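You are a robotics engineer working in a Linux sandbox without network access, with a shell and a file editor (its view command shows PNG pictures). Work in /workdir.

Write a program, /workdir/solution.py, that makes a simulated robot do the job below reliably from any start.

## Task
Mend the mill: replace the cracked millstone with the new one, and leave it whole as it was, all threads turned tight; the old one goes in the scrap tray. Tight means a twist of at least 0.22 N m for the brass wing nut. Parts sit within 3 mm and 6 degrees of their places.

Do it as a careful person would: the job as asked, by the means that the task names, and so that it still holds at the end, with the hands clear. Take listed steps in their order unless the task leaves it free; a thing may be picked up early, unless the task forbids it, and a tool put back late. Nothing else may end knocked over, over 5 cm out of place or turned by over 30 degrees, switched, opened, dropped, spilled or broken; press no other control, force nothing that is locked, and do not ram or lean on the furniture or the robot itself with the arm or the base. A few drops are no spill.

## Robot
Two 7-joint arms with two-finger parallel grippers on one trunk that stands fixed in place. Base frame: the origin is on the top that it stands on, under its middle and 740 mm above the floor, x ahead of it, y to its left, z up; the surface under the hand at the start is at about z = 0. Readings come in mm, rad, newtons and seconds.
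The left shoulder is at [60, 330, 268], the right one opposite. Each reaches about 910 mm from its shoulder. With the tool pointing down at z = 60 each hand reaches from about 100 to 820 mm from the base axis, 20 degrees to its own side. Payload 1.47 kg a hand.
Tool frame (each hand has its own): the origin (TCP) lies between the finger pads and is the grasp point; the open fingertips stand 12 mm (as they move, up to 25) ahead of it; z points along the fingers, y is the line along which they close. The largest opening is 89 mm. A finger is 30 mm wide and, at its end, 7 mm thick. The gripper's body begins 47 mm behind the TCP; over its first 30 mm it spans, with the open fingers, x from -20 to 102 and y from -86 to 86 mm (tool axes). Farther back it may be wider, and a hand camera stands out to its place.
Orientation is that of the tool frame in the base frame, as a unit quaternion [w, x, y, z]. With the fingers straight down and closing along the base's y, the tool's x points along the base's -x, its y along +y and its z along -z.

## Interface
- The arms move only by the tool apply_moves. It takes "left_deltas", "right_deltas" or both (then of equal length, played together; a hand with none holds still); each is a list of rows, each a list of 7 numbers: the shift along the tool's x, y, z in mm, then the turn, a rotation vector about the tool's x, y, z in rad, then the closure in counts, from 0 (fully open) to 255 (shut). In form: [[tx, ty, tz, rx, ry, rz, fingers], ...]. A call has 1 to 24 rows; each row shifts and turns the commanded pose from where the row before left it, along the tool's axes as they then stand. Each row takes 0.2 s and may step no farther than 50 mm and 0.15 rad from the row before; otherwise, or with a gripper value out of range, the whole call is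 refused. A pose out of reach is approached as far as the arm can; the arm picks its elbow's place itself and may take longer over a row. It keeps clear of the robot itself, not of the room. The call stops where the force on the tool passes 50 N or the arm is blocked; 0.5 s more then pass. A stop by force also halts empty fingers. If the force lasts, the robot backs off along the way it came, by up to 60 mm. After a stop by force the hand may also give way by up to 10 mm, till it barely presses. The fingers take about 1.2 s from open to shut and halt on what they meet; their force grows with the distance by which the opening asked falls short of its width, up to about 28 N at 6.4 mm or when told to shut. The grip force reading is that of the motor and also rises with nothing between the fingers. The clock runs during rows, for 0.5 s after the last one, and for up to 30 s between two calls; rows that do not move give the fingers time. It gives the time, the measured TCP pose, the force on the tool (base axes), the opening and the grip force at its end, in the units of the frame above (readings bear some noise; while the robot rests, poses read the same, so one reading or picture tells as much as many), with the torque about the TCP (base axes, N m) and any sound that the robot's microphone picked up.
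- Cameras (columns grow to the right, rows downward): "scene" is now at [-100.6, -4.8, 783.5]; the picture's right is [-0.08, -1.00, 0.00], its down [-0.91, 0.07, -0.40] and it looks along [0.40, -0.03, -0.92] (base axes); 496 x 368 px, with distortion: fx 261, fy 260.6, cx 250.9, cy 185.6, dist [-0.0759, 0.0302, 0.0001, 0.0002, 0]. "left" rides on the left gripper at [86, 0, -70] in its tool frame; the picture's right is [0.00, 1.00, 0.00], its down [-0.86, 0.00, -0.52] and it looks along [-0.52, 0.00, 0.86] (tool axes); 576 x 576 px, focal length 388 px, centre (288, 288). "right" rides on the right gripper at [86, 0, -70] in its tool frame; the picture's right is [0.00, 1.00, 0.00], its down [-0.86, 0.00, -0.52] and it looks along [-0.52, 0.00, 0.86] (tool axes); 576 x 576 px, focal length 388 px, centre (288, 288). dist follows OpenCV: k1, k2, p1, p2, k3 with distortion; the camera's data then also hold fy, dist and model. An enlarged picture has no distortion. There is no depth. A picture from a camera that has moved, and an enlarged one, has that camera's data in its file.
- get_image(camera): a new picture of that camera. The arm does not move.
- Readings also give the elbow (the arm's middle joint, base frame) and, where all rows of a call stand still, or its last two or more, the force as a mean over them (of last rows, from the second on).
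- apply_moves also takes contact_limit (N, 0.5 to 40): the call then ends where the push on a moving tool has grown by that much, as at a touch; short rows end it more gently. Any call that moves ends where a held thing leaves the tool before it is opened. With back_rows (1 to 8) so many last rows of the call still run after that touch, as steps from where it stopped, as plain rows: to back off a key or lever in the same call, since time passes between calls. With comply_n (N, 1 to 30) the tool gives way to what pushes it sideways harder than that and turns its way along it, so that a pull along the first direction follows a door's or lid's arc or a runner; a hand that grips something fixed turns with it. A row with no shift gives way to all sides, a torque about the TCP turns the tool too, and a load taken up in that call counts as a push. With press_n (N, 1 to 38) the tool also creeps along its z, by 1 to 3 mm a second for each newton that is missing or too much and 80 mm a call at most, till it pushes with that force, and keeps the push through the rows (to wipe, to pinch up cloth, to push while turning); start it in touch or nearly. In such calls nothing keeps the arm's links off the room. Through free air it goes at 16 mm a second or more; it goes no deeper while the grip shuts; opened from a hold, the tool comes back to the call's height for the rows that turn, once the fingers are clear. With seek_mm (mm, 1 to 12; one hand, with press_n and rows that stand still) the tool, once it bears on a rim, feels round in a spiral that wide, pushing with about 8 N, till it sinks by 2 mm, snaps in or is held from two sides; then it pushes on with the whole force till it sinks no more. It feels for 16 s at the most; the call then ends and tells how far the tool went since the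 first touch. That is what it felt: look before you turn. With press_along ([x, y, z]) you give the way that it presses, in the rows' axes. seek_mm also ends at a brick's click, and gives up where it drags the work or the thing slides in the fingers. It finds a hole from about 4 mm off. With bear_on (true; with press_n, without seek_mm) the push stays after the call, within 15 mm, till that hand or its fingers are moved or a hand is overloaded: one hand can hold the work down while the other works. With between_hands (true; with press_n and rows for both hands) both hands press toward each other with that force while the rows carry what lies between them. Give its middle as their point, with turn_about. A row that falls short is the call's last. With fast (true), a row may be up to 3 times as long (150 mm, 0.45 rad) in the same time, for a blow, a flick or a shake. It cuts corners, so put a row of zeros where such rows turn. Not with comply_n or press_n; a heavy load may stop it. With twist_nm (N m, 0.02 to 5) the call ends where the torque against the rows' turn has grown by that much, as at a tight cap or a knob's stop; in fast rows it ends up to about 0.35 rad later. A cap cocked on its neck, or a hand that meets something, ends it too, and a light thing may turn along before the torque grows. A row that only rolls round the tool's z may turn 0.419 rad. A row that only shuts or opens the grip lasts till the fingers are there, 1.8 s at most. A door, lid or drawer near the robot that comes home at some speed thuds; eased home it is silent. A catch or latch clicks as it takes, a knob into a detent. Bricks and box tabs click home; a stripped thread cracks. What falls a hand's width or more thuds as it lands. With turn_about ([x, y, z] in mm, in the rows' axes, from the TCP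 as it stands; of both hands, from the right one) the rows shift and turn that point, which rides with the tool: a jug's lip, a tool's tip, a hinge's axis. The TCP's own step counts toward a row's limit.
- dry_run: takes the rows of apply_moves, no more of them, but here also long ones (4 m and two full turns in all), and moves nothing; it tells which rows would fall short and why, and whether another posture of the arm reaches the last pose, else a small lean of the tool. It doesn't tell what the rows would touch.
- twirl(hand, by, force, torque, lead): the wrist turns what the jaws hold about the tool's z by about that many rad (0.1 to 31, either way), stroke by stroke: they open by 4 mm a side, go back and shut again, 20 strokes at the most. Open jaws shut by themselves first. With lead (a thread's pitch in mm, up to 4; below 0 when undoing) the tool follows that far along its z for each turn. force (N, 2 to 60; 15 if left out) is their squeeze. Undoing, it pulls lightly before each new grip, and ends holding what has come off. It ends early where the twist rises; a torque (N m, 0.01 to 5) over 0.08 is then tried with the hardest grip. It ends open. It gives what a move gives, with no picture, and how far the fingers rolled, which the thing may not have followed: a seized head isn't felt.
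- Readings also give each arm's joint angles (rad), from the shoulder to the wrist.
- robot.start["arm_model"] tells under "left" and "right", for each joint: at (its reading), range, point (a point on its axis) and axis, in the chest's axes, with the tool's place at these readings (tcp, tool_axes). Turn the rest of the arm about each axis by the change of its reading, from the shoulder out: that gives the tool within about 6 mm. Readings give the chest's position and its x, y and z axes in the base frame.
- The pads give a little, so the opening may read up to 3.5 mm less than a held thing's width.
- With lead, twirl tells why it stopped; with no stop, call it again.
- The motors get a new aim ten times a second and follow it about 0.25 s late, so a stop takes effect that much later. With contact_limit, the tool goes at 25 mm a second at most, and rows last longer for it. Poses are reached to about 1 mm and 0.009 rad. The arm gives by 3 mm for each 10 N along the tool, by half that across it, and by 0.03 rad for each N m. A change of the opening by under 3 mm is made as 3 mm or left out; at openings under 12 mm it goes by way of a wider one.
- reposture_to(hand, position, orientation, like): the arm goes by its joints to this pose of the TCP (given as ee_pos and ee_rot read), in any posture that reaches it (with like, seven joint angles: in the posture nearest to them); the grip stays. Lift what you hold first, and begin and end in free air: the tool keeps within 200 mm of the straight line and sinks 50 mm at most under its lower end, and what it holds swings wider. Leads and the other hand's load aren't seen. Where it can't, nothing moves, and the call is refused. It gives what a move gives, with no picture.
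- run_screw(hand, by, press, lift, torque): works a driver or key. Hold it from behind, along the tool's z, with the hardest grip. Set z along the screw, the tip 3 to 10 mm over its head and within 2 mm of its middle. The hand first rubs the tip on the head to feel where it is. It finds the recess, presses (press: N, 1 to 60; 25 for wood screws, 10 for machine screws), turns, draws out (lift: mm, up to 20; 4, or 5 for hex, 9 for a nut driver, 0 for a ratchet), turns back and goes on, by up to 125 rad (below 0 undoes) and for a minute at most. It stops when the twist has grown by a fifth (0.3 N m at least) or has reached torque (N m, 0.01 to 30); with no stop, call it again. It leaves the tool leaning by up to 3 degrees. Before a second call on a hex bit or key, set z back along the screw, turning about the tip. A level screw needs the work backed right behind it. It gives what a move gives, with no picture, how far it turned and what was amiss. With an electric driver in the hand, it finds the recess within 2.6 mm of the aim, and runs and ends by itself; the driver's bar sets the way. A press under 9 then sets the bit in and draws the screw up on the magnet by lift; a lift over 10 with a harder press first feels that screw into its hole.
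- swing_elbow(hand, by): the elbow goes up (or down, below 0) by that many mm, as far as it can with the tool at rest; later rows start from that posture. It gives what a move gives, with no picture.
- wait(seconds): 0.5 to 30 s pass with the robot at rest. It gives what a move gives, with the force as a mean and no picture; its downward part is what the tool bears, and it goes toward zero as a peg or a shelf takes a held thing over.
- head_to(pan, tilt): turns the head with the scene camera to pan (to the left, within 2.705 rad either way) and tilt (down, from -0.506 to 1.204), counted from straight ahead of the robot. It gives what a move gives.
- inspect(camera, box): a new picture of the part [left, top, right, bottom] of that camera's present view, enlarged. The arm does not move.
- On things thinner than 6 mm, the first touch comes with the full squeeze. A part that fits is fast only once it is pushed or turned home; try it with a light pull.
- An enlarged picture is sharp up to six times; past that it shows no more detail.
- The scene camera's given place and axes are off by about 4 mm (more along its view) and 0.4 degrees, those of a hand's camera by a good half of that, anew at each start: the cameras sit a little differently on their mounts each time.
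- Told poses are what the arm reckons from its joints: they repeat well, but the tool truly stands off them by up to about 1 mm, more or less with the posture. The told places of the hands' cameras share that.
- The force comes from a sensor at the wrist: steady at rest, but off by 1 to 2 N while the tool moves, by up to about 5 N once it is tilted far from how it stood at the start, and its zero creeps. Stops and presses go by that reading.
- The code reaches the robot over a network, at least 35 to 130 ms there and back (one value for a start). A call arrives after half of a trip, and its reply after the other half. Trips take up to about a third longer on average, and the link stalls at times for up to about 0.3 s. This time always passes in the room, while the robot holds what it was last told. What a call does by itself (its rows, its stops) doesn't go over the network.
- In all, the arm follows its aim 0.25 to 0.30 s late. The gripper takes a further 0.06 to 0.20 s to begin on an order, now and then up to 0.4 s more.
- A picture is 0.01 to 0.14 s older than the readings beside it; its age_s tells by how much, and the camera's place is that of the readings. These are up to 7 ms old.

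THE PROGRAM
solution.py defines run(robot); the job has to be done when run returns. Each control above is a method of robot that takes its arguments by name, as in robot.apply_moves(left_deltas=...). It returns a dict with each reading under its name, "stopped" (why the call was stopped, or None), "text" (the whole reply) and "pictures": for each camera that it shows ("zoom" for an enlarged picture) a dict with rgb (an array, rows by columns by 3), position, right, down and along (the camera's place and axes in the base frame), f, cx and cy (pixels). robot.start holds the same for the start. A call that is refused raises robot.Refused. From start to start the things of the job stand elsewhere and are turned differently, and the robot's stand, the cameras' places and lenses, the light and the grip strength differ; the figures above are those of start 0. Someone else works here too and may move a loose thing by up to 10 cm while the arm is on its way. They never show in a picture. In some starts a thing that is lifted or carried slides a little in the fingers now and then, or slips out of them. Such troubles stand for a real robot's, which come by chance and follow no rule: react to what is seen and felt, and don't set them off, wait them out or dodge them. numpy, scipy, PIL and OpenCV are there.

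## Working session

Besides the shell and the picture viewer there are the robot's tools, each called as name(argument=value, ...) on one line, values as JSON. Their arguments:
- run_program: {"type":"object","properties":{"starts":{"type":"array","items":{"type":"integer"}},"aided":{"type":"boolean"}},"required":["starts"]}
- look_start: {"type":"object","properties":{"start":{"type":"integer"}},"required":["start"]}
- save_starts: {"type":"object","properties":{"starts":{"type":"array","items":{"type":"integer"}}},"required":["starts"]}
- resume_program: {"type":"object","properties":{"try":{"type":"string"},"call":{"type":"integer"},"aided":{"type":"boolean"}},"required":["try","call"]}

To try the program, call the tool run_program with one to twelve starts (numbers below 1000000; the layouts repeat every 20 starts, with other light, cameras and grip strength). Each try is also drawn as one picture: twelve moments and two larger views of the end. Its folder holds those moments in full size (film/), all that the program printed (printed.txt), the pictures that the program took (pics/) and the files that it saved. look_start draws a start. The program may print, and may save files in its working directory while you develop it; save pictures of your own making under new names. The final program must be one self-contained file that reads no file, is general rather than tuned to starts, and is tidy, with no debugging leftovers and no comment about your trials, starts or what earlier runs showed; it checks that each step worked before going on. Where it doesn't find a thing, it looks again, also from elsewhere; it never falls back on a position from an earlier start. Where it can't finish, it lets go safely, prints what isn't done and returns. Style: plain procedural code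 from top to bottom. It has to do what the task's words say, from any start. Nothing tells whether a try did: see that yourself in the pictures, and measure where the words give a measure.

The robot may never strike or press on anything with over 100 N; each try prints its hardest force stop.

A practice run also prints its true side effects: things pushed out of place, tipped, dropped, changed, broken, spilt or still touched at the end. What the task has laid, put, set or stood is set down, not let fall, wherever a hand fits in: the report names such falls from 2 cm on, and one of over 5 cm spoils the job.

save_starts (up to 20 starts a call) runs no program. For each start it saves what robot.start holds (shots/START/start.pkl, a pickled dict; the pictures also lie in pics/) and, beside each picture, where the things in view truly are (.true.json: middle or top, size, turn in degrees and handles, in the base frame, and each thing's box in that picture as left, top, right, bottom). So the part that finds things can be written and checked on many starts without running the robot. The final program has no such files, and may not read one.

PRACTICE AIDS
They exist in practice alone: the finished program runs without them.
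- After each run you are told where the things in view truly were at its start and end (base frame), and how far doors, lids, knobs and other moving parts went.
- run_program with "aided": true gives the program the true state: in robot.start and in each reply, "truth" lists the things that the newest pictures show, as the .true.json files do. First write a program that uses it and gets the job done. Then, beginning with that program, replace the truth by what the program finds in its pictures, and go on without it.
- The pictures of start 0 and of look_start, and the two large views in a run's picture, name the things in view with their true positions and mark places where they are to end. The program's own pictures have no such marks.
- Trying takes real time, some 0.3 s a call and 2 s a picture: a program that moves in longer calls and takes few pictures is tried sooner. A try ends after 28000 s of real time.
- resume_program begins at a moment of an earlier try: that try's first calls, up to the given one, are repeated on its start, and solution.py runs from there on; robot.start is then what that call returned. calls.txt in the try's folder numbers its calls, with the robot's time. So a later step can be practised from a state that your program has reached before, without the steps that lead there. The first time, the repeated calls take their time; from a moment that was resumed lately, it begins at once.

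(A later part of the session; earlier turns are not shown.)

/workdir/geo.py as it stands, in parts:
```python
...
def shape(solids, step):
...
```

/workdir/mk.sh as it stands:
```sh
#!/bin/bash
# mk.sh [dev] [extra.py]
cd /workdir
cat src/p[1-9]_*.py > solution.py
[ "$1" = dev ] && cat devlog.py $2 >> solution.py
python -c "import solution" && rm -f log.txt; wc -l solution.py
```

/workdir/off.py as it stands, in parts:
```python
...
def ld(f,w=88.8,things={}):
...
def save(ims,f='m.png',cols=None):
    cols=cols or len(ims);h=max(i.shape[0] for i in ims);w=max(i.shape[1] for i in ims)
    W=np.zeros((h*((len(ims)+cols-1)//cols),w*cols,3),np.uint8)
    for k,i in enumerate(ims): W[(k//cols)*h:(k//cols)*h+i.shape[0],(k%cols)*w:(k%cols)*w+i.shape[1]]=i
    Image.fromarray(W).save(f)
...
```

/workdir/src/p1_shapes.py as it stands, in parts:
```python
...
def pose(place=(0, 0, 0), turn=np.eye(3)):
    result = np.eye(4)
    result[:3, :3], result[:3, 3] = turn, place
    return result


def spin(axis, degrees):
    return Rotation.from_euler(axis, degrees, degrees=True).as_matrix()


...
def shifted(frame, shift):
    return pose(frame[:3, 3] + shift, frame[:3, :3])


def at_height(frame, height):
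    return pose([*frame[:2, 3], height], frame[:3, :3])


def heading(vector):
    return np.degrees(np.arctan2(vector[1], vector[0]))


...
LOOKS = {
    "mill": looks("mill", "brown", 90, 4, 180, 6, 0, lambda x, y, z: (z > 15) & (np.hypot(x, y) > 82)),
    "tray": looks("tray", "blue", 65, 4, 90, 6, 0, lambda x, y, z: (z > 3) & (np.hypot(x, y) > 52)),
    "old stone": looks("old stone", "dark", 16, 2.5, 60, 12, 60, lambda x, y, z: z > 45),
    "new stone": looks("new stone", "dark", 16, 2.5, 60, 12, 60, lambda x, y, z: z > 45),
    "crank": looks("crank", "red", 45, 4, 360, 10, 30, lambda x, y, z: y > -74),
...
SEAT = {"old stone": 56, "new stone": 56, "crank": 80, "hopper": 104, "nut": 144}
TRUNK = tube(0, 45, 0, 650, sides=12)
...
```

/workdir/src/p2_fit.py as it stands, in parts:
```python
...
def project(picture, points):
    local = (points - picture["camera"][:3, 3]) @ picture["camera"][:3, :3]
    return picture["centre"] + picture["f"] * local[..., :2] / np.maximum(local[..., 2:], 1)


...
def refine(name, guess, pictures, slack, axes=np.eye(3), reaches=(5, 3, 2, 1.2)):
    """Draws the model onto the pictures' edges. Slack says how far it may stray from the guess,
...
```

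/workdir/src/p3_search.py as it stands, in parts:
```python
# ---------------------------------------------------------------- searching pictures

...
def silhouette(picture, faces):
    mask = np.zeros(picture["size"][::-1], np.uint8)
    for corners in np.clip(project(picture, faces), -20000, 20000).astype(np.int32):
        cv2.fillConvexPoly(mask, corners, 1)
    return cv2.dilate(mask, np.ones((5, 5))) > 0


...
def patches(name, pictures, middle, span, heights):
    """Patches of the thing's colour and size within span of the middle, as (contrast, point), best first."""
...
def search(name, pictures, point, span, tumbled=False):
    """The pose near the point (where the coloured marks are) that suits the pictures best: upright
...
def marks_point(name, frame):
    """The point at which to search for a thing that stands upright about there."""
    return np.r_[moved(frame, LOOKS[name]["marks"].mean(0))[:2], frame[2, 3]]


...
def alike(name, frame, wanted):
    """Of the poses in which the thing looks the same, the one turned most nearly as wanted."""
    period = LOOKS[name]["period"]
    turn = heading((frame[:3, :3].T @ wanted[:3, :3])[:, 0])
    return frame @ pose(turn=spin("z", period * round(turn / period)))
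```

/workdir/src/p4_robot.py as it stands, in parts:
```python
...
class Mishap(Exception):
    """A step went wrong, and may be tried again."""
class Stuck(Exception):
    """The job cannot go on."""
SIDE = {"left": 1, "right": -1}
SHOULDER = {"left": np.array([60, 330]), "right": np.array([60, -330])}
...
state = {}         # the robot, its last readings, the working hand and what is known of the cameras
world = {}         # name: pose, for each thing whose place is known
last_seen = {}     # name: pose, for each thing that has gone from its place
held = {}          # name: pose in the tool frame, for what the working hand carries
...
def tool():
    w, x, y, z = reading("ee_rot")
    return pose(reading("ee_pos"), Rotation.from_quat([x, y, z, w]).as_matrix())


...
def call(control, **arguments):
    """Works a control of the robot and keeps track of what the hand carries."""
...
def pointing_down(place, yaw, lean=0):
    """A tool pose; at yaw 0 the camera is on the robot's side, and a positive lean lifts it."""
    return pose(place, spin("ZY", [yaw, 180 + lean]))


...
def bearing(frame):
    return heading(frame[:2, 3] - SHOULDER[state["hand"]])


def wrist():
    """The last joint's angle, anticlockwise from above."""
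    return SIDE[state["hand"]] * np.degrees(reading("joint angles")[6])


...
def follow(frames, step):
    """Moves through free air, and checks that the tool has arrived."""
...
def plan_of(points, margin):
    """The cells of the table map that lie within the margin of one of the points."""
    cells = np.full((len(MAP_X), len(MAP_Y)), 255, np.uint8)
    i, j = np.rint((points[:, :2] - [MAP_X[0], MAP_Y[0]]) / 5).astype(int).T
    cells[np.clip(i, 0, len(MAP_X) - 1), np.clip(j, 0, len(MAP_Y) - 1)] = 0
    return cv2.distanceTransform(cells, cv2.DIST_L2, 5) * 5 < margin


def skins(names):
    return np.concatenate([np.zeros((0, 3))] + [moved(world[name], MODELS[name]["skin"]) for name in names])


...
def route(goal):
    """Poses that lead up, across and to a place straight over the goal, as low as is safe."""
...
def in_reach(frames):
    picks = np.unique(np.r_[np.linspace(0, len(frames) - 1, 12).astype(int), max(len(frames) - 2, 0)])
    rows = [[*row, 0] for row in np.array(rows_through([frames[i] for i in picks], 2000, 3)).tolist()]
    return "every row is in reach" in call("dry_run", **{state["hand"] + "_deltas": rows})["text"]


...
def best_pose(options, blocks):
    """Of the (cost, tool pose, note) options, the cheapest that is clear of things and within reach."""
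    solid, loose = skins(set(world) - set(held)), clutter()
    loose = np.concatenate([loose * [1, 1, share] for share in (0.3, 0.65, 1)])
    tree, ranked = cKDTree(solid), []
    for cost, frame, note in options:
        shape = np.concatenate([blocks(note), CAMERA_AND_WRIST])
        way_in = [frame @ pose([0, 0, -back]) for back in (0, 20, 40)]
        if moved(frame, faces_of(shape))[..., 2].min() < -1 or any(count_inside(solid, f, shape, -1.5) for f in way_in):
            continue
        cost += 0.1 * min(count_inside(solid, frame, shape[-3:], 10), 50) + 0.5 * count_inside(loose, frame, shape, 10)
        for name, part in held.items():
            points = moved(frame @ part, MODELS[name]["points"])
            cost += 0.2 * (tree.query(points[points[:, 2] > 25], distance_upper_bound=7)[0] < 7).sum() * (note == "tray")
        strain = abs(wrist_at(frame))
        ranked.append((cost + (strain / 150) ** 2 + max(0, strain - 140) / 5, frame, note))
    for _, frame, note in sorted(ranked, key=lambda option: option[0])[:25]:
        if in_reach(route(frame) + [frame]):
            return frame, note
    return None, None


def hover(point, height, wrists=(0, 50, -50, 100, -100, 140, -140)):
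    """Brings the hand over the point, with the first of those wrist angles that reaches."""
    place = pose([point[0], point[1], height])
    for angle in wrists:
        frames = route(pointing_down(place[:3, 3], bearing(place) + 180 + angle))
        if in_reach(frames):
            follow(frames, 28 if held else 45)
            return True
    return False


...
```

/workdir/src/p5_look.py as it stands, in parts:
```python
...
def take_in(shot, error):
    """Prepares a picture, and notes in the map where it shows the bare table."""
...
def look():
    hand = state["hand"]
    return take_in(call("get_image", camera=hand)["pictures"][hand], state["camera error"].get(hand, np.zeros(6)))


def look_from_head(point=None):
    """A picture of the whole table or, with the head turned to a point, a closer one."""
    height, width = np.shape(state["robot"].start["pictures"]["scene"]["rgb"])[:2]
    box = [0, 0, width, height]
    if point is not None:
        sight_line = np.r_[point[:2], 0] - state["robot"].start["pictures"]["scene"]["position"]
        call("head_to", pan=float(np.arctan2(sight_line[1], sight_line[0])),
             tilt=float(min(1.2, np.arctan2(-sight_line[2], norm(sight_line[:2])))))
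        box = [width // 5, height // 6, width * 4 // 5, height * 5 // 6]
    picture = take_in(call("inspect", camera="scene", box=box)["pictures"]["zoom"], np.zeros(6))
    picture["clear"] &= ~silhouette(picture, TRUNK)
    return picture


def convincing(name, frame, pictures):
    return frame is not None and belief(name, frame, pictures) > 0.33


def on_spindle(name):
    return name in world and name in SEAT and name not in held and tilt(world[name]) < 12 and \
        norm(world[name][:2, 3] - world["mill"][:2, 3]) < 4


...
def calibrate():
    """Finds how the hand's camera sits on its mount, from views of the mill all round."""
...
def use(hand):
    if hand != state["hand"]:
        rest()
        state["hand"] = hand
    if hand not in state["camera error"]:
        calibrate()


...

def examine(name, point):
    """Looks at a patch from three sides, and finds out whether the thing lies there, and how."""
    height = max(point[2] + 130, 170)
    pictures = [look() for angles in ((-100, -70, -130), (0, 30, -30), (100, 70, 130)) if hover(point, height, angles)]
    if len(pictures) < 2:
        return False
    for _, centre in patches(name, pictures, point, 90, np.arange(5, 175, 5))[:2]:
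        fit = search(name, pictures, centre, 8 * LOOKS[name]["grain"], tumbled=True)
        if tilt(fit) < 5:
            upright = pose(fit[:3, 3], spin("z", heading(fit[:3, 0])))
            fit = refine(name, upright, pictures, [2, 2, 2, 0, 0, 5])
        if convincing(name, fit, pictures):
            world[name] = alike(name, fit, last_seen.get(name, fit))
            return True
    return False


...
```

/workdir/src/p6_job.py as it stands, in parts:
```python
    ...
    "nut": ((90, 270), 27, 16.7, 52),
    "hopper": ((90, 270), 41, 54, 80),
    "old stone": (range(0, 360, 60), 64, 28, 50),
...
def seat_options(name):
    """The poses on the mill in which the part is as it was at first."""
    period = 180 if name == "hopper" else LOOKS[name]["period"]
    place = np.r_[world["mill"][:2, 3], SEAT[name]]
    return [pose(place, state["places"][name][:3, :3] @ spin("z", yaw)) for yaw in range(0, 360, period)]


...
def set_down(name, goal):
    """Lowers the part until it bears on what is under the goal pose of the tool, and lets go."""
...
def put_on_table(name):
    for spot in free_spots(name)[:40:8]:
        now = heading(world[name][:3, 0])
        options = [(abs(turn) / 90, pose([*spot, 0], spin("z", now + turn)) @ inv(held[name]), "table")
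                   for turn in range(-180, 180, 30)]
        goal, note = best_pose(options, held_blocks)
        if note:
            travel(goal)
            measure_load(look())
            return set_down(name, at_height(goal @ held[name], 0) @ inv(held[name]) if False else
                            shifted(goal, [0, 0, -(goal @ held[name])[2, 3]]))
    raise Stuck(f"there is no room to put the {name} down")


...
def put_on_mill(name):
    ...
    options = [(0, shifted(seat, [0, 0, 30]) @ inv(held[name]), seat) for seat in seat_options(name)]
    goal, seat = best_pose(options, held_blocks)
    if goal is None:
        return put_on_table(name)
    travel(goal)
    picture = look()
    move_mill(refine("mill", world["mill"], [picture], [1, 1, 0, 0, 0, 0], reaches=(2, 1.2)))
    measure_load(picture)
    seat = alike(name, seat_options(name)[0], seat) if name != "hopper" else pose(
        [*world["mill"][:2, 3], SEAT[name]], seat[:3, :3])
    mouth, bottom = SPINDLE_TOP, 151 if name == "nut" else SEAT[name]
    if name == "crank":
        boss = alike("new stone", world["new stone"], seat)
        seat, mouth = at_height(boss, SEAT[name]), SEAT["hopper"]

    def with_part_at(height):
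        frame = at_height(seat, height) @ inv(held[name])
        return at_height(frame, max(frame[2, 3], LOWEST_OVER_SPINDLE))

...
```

```bash
cd /workdir && cat runs/014_start10/log.txt | cut -c1-200; ls runs/014_start10/pics | head -50; cat runs/014_start10/calls.txt | head -20
```

```text
    0 #1       text: inspect ['0.96 times; it has an f, cx and cy of its own']
    0 #1    conv mill 1 (275.0 104.1 0.0) yaw -0.1 tilt 0.0 a 0.61 k 0.25 True 
    0 #1    conv tray 1 (247.6 315.4 0.0) yaw 88.6 tilt 0.0 a 0.44 k 0.52 True 
    0 #1    conv new stone 1 (798.4 -86.2 0.0) yaw 17.6 tilt 0.0 a 0.32 k 0.43 False err [496.4 -20.2   0. ] true yaw 176 tilt 0
    9 #4    at [-0.5  0.2 -0.1] tool (379.5 -295.7 419.9) yaw -173.9 wr 1 w 88.8 F [-0.1, 0.3, -0.2] Tz 0.00
   16 #7    at [-0.5  0.3  1.2] tool (274.5 104.4 231.2) yaw -96.5 wr 85 w 88.8 F [0.2, 0.6, 0.0] Tz 0.00
   19 #10    at [ 0.  -0.  -0.1] tool (275.0 154.1 289.9) yaw -174.2 wr 16 w 88.8 F [0.1, -0.1, -0.1] Tz 0.01
   24 #13    at [-0.3  0.2 -0.3] tool (274.7 104.3 214.7) yaw 88.5 wr -61 w 88.8 F [0.2, 0.3, 0.3] Tz 0.00
   28 #16    at [-0.3  0.2 -0.6] tool (274.7 104.3 269.4) yaw 3.6 wr -136 w 88.8 F [-0.1, 0.1, -0.1] Tz 0.00
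   28 #17 CAL left [-0.5  1.  -1.5] [-0.2  0.   0. ] (280.5 111.2 0.0) yaw 0.1 tilt 0.0 ['0.75', '0.71', '0.71', '0.74']
   28 #17    conv crank 4 (280.6 111.2 80.0) yaw 0.1 tilt 0.0 a 0.59 k 0.34 True err [0.6 0.9 0. ] true yaw 0 tilt 0
   28 #17    conv old stone 4 (280.4 111.2 56.0) yaw 24.1 tilt 0.0 a 0.65 k 0.73 True err [0.4 1.2 0. ] true yaw 0 tilt 0
   28 #17    conv nut 4 (280.3 111.2 144.0) yaw -0.1 tilt 0.0 a 0.65 k 0.39 True err [0.3 1.2 0.5] true yaw 0 tilt 0
   35 #19    at [ 0.5 -0.5  0.7] tool (281.0 110.7 330.7) yaw 45.2 wr -100 w 88.8 F [0.0, 0.1, 0.3] Tz 0.00
   38 #22    at [-0.8 -0.5  0.3] tool (299.7 -57.3 177.7) yaw 21.9 wr -100 w 88.8 F [0.1, 0.3, 0.1] Tz -0.01
   42 #25    at [-0.1 -0.1 -0.1] tool (300.4 -56.9 177.3) yaw -238.2 wr 0 w 88.8 F [0.5, -0.1, 0.2] Tz 0.01
   46 #28    at [0.  0.1 0.4] tool (300.5 -56.7 177.8) yaw -138.3 wr 100 w 88.8 F [0.0, 0.2, -0.1] Tz 0.01
   46 #29    conv new stone 3 (302.1 -64.7 -0.1) yaw 56.1 tilt 0.0 a 0.74 k 0.86 True err [ 0.1  1.3 -0.1] true yaw 176 tilt 0
   46 #29 EXAMINE new stone [300.5 -56.8  47.4] True
   54 #31    at [-0.6  0.1 -0.4] tool (301.5 -64.6 135.1) yaw -243.9 wr -3 w 56.0 F [0.0, 0.7, 0.4] Tz 0.00
   54 #32    conv new stone 1 (302.2 -64.4 -0.1) yaw 54.9 tilt 0.0 a 0.79 k 0.79 True err [ 0.2  1.6 -0.1] true yaw 176 tilt 0
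   54 #32    conv new stone 1 (302.2 -64.4 -0.1) yaw 54.9 tilt 0.0 a 0.79 k 0.79 True err [ 0.2  1.6 -0.1] true yaw 176 tilt 0
   55 #33    at [ 0.4 -0.2 -0. ] tool (302.6 -64.6 101.9) yaw -245.1 wr -1 w 56.0 F [0.1, 0.1, 0.1] Tz 0.01
   58 #34    feel [302.2 -64.4  56.9] 7  tool (302.8 -64.8 57.3) yaw -245.1 wr 2 w 56.0 F [0.0, 0.2, 0.5] Tz 0.00
   58 #35    conv new stone 1 (302.5 -64.7 -0.1) yaw -4.7 tilt 0.0 a 0.66 k 0.85 True err [ 0.5  1.3 -0.1] true yaw 176 tilt 0
   58 #35    conv new stone 1 (302.5 -64.7 -0.1) yaw -4.7 tilt 0.0 a 0.66 k 0.85 True err [ 0.5  1.3 -0.1] true yaw 176 tilt 0
   59 #36    feel [302.5 -64.7  56.9] 7  tool (302.4 -64.6 56.1) yaw -244.5 wr 4 w 56.0 F [-0.1, 0.3, 0.3] Tz 0.01
   59 #36 OK left
   60 #37    at [-0.1  0.7 -0.1] tool (302.3 -63.9 116.0) yaw -244.5 wr -1 w 56.0 F [0.0, 0.3, 0.4] Tz 0.00
   64 #39    at [ 0.5  0.2 -0.1] tool (281.0 111.4 259.9) yaw -225.0 wr -10 w 56.0 F [-0.1, 0.0, -0.2] Tz 0.00
   68 #41    at [-1.6  0.2  0.4] tool (378.4 511.4 420.4) yaw -150.5 wr 4 w 56.0 F [0.1, 0.5, 0.3] Tz 0.00
000_left.json
000_left.png
000_right.json
000_right.png
000_scene.json
000_scene.png
001_zoom.json
001_zoom.png
010_left.json
010_left.png
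014_left.json
014_left.png
017_left.json
017_left.png
021_left.json
021_left.png
025_left.json
025_left.png
028_left.json
028_left.png
032_left.json
032_left.png
035_left.json
035_left.png
039_left.json
039_left.png
043_left.json
043_left.png
1 0.1 s inspect
2 1.9 s dry_run
3 7.4 s apply_moves
4 8.6 s apply_moves
5 8.8 s dry_run
6 14.4 s apply_moves
7 15.7 s apply_moves
8 15.8 s get_image
9 16.0 s dry_run
10 19.4 s apply_moves
11 19.6 s get_image
12 19.7 s dry_run
13 23.6 s apply_moves
14 23.7 s get_image
15 23.9 s dry_run
16 27.7 s apply_moves
17 27.9 s get_image
18 32.2 s dry_run
19 34.8 s apply_moves
20 35.0 s get_image
```

View /workdir/runs/014_start10/pics/001_zoom.png

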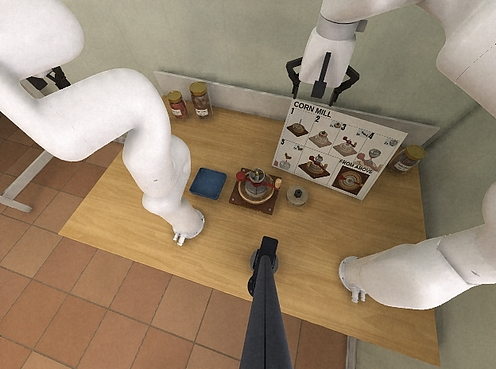

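```bash
cd /workdir && cat > t10.py <<'E'
from off import *
for f,m in (('runs/014_start10/pics/001_zoom',(280,110)),('runs/014_start4/pics/001_zoom',None)):
    p=ld(f,None)
    print(f,p['f'],p['centre'],p['size'])
    for n,z in (('mill',17),('crank',95),('tray',15),('new stone',47)):
        print(n,[(round(float(c),2),q[:2].round().tolist()) for c,q in patches(n,[p],np.array([300,0]),550,[z])[:7]])
    ims=[cv2.resize(p['rgb'],None,fx=1.2,fy=1.2)]+[cv2.resize(np.repeat(p[k][...,None],3,2).astype(np.uint8)*255,None,fx=1.2,fy=1.2) for k in ('wood','dark','red')]
    save(ims,'m%s.png'%f[14:15],2)
E
python t10.py; cat runs/014_start10/pics/001_zoom.json; cat runs/014_start10/pics/000_scene.json
```

```text
runs/014_start10/pics/001_zoom 198.2 [250.8 186.1] [496 369]
mill [(0.15, [448.0, -280.0]), (0.14, [-182.0, -235.0]), (0.14, [245.0, 58.0])]
crank [(0.18, [268.0, 170.0])]
tray [(0.56, [238.0, 311.0])]
new stone [(0.53, [294.0, -74.0]), (0.41, [270.0, 74.0]), (0.38, [66.0, -14.0]), (0.31, [326.0, 94.0]), (0.3, [314.0, 130.0]), (0.29, [274.0, 142.0]), (0.27, [-90.0, 14.0])]
runs/014_start4/pics/001_zoom 249.1 [251. 186.] [496 369]
mill [(0.18, [290.0, 102.0]), (0.15, [628.0, -302.0])]
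crank [(0.17, [335.0, 125.0])]
tray [(0.56, [302.0, 262.0])]
new stone [(0.54, [118.0, -150.0]), (0.47, [726.0, 250.0]), (0.42, [382.0, 62.0]), (0.38, [330.0, 94.0]), (0.37, [326.0, 26.0]), (0.37, [78.0, -6.0]), (0.29, [578.0, -118.0])]
{"position": [-98.5, 18.2, 787.4], "right": [0.2831, -0.9591, 0.0], "down": [-0.852, -0.2515, -0.4592], "along": [0.4404, 0.13, -0.8883], "f": 198.2, "cx": 250.8, "cy": 186.1, "age_s": 0.025}{"position": [-98.5, 18.1, 787.4], "right": [0.2835, -0.959, 0.0], "down": [-0.8519, -0.2518, -0.4592], "along": [0.4403, 0.1302, -0.8883], "f": 207.5, "cx": 250.9, "cy": 185.6, "fy": 207.1, "dist": [-0.0759, 0.0302, 0.0001, 0.0002, 0], "model": "radial", "age_s": 0.038}
```

```bash
cd /workdir && python - <<'E'
import re
def sub(f,a,b):
    s=open(f).read(); assert s.count(a)==1,(f,a,s.count(a)); open(f,'w').write(s.replace(a,b))
f='src/p5_look.py'
s=open(f).read()
a=s.index('def look_from_head');b=s.index('def convincing')
s=s[:a]+'''def head_picture(box):
    picture = take_in(call("inspect", camera="scene", box=[int(edge) for edge in box])["pictures"]["zoom"], np.zeros(6))
    picture["clear"] &= ~silhouette(picture, TRUNK)
    return picture


def look_from_head(point):
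    """Turns the head to a point on the table and takes its whole view."""
    scene = state["robot"].start["pictures"]["scene"]
    sight_line = np.r_[point[:2], 0] - scene["position"]
    call("head_to", pan=float(np.arctan2(sight_line[1], sight_line[0])),
         tilt=float(min(1.2, np.arctan2(-sight_line[2], norm(sight_line[:2])))))
    return head_picture([0, 0, *np.shape(scene["rgb"])[1::-1]])


def look_closer(wide, point, radius):
    """An enlargement of the head's present view round the point."""
    half = max(radius * wide["f"] / norm(point - wide["camera"][:3, 3]), 30) * np.array([4 / 3, 1])
    middle = np.clip(project(wide, point), half + 1, wide["size"] - half - 2)
    return head_picture(np.r_[middle - half, middle + half])


'''+s[b:]
a=s.index('def examine');b=s.index('# ------',a) if '# ------' in s[a:] else len(s)
s=s[:a]+'''def likely_spots(name, picture, near, height):
    """Patches on the table that may be the thing, the plainest and nearest first."""
    table = state["bare table"] | plan_of(skins(world), 25)
    spots = []
    for contrast, point in patches(name, [picture], near, 600, [height]):
        ring = plan_of(point[None], 2 * LOOKS[name]["radius"] + 70)
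        if table[ring].mean() > 0.25 and ("mill" not in world or norm(point[:2] - in_bounds(point)) < 100):
            spots.append((contrast / (400 + norm(point[:2] - near[:2])), point))
    return [point for _, point in sorted(spots, key=lambda spot: -spot[0])]


def spot_from_head(name, wide, near):
    """Enlarges the likely spots of a head picture until the thing is seen to stand in one of them."""
    clue, raised = ("crank", SEAT["crank"]) if name == "mill" else (name, 0)
    for point in likely_spots(clue, wide, near, raised + LOOKS[clue]["marks"][:, 2].mean())[:4]:
        picture = look_closer(wide, point, 80 + 1.5 * LOOKS[name]["radius"])
        fit = search(name, [picture], point * [1, 1, 0], 14 + 0.7 * LOOKS[name]["radius"])
        if convincing(name, fit, [picture]):
            world[name] = alike(name, fit, last_seen.get(name, np.eye(4)))
            return True
    return False


def examine(name, point):
    """Looks at a patch from three sides, and finds out whether the thing lies there, and how."""
    height, pictures = max(point[2] + 130, 170), []
    for angles in ((-100, -70, -130), (0, 30, -30), (100, 70, 130))[::1 if wrist() < 0 else -1]:
        if hover(point, height, angles):
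            pictures.append(look())
    if len(pictures) == 1:
        follow([tool() @ pose([0, 0, -70])], 25)
        pictures.append(look())
    for _, centre in patches(name, pictures, point, 90, np.arange(5, 175, 5))[:2]:
        fit = search(name, pictures, centre, 8 * LOOKS[name]["grain"], tumbled=True)
        if tilt(fit) < 5:
            upright = pose(fit[:3, 3], spin("z", heading(fit[:3, 0])))
            fit = refine(name, upright, pictures, [2, 2, 2, 0, 0, 5])
        if convincing(name, fit, pictures):
            world[name] = alike(name, fit, last_seen.get(name, fit))
            return True
    return False


def outlooks(near):
    """Pictures in which a lost thing may show: from over its last place, from the head, from all round."""
    for angles in ((-90, -60, -30), (90, 60, 30)):
        if hover(near, 330, angles):
            yield look(), False
    rest()
    yield look_from_head(near), True
    for way in range(0, 360, 60):
        if hover(near[:2] + spin("z", way)[:2, 0] * 230, 330):
            yield look(), False
    rest()
    yield look_from_head(world["mill"][:3, 3]), True


def find(name):
    """Searches for a thing whose place is not known."""
    near, tried = last_seen.get(name, world["mill"])[:3, 3], []
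    for picture, from_head in outlooks(near):
        if from_head and spot_from_head(name, picture, near):
            return
        spots = likely_spots(name, picture, near, LOOKS[name]["marks"][:, 2].mean())
        for point in [spot for spot in spots if all(norm(spot - other) > 40 for other in tried)][:2]:
            tried.append(point)
            if norm(point[:2] - SHOULDER[state["hand"]]) > 690 and not held:
                use("right" if state["hand"] == "left" else "left")
            if examine(name, point):
                return
    raise Stuck(f"the {name} is not to be found")


def survey():
    """Finds the mill, the tray and the new stone from the head, then the mill's parts from the hand."""
    ahead = np.array([300, 0, 0])
    for aside in (0, 300, -300, 0):
        if "mill" in world or spot_from_head("mill", look_from_head(ahead + [0, aside, 0]), ahead):
            break
        state["hand"] = "left" if aside else "right"
        rest()
    else:
        raise Stuck("the mill is not to be found")
    for name in ("old stone", "crank", "hopper"):
        world[name] = at_height(world["mill"], SEAT[name])
    for state["hand"] in ("right", "left"):
        rest()
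    for aside in (0, -250, 250):
        wide = look_from_head(world["mill"][:3, 3] + [0, aside, 0])
        for name in {"tray", "new stone"} - set(world):
            spot_from_head(name, wide, world["mill"][:3, 3])
    pictures = calibrate()
    for name in ("crank", "nut"):
        seat = at_height(world["mill"], SEAT[name])
        world[name] = alike(name, search(name, pictures, marks_point(name, seat), 28 if name == "crank" else 3), seat)
        if not (convincing(name, world[name], pictures) and on_spindle(name)):
            raise Mishap(f"the {name} is not to be made out on the mill")
    world["old stone"] = at_height(world["crank"], SEAT["old stone"])
    state["places"] = {name: world[name].copy() for name in ("crank", "hopper", "nut")}
    state["places"]["new stone"] = world["old stone"].copy()


'''
open(f,'w').write(s)
f='src/p4_robot.py'
s=open(f).read()
a=s.index('def hover')
s=s[:a]+'''def work_middle():
    return world["mill"][:2, 3] if "mill" in world else np.array([300, 0])


def in_bounds(point):
    """The nearest place in the space round the mill within which the hand may roam."""
    return np.clip(point[:2], [70, work_middle()[1] - 520], work_middle() + [270, 520])


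def hover(point, height, wrists=(0, 50, -50, 100, -100, 140, -140)):
    """Brings the hand over the point, with the first of those wrist angles that reaches."""
    place = pose([*in_bounds(point), height])
    for angle in wrists:
        frames = route(pointing_down(place[:3, 3], bearing(place) + 180 + angle))
        if in_reach(frames):
            follow(frames, 28 if held else 45)
            return True
    return False


def rest():
    """Takes the working hand up and out of the way, to its own side."""
    side = SIDE[state["hand"]]
    return any(hover([x, work_middle()[1] + side * y], 420) for x, y in ((380, 400), (400, 330), (450, 250)))


'''
open(f,'w').write(s)
sub(f,''' * (note == "tray")''','')
f='src/p6_job.py'
sub(f,'''"hopper": ((90, 270), 41, 54, 80),''','''"hopper": (range(18, 360, 36), 41, 54, 80),''')
sub(f,'''period = 180 if name == "hopper"''','''period = 360 if name == "hopper"''')
sub(f,'''            return set_down(name, at_height(goal @ held[name], 0) @ inv(held[name]) if False else
                            shifted(goal, [0, 0, -(goal @ held[name])[2, 3]]))''','''            return set_down(name, shifted(goal, [0, 0, -(goal @ held[name])[2, 3]]))''')
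sub(f,'''    seat = alike(name, seat_options(name)[0], seat) if name != "hopper" else pose(
        [*world["mill"][:2, 3], SEAT[name]], seat[:3, :3])
''','''    seat = pose(world["mill"][:3, 3], seat[:3, :3])
''')
E
tail -c 300 src/p3_search.py; tail -c 200 src/p2_fit.py; ./mk.sh dev
```

```text
def alike(name, frame, wanted):
    """Of the poses in which the thing looks the same, the one turned most nearly as wanted."""
    period = LOOKS[name]["period"]
    turn = heading((frame[:3, :3].T @ wanted[:3, :3])[:, 0])
    return frame @ pose(turn=spin("z", period * round(turn / period)))


])

    x = np.zeros(6)
    for reach in reaches:
        paired = [(match(name, posed(x), picture, reach), picture) for picture in pictures]
        x = gauss_newton(errors, x)
    return posed(x)


1351 solution.py
```

run_program(starts=[0,2], aided=true)

```text
start 0: the program ran to its end; ended at 450 s after 366 calls; force stops 0; side effects: none; picture: runs/015_start0/film.png
truly, at the start (base frame, mm): new millstone middle [130.0, -194.0, 24.0], turned 179.0 degrees; mill crank middle [280.0, 55.0, 109.0], turned -90.0 degrees; mill hopper middle [280.0, 60.0, 124.0], turned -90.0 degrees; brass wing nut middle [280.0, 60.0, 155.0], turned -90.0 degrees; cracked millstone middle [280.0, 60.0, 80.0], turned -90.0 degrees; scrap tray top [250.0, 270.0, 4.0], turned -90.0 degrees; scrap tray middle [250.0, 270.0, 11.0], turned -90.0 degrees; corn mill leaflet middle [500.0, -77.0, 133.0], turned -101.0 degrees
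truly, at the end (base frame, mm): new millstone middle [130.0, -194.0, 24.0], turned 179.0 degrees; mill crank middle [251.0, 267.0, 57.0], turned -90.0 degrees; mill hopper middle [530.0, 239.0, 20.0], turned -90.0 degrees; brass wing nut middle [410.0, 239.0, 12.0], turned 35.0 degrees; cracked millstone middle [251.0, 273.0, 28.0], turned -90.0 degrees; scrap tray top [250.0, 270.0, 4.0], turned -90.0 degrees; canning jar middle [470.0, 660.0, 63.0], turned -104.0 degrees; canning jar middle [650.0, 460.0, 84.0], turned -76.0 degrees; canning jar middle [610.0, 580.0, 63.0], turned -90.0 degrees; corn mill leaflet middle [505.0, -75.0, 133.0], turned -103.0 degrees
solution.py:615: RuntimeWarning: overflow encountered in multiply
  return cv2.distanceTransform(cells, cv2.DIST_L2, 5) * 5 < margin
Trying again: neither hand can get at the new stone.
Trying again: neither hand can get at the new stone.
Trying again: neither hand can get at the new stone.
Trying again: neither hand can get at the new stone.
Trying again: neither hand can get at the new stone.
Trying again: neither hand can get at the new stone.
Trying again: neither hand can get at the new stone.
Stopped: the same step keeps going wrong. Not done: fit the new stone; put the crank back; put the hopper back; put the wing nut back; tighten the wing nut; check the work.
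real 1109 cpu 26

start 2: the program ran to its end; ended at 24 s after 18 calls; force stops 0; side effects: none; picture: runs/015_start2/film.png
truly, at the start (base frame, mm): new millstone middle [331.0, -303.0, 24.0], turned -38.0 degrees; mill crank middle [330.0, -45.0, 109.0], turned -90.0 degrees; mill hopper middle [330.0, -40.0, 124.0], turned -90.0 degrees; brass wing nut middle [330.0, -40.0, 155.0], turned -90.0 degrees; cracked millstone middle [330.0, -40.0, 80.0], turned -90.0 degrees; scrap tray top [300.0, 170.0, 4.0], turned -90.0 degrees; scrap tray middle [300.0, 170.0, 11.0], turned -90.0 degrees; corn mill leaflet middle [577.0, -253.0, 133.0], turned -100.0 degrees
truly, at the end (base frame, mm): new millstone middle [331.0, -303.0, 24.0], turned -38.0 degrees; mill crank middle [330.0, -45.0, 109.0], turned -90.0 degrees; mill hopper middle [330.0, -40.0, 124.0], turned -90.0 degrees; brass wing nut middle [330.0, -40.0, 155.0], turned -90.0 degrees; cracked millstone middle [330.0, -40.0, 80.0], turned -90.0 degrees; scrap tray top [300.0, 170.0, 4.0], turned -90.0 degrees; corn mill leaflet middle [577.0, -253.0, 133.0], turned -100.0 degrees; canning jar middle [520.0, 560.0, 63.0], turned -104.0 degrees
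solution.py:615: RuntimeWarning: overflow encountered in multiply
  return cv2.distanceTransform(cells, cv2.DIST_L2, 5) * 5 < margin
Stopped: the mill is not to be found. Not done: find the mill and its parts; take the wing nut off; take the hopper off; put the cracked stone in the scrap tray; fit the new stone; put the crank back; put the hopper back; put the wing nut back; tighten the wing nut; check the work.
real 44 cpu 0
```

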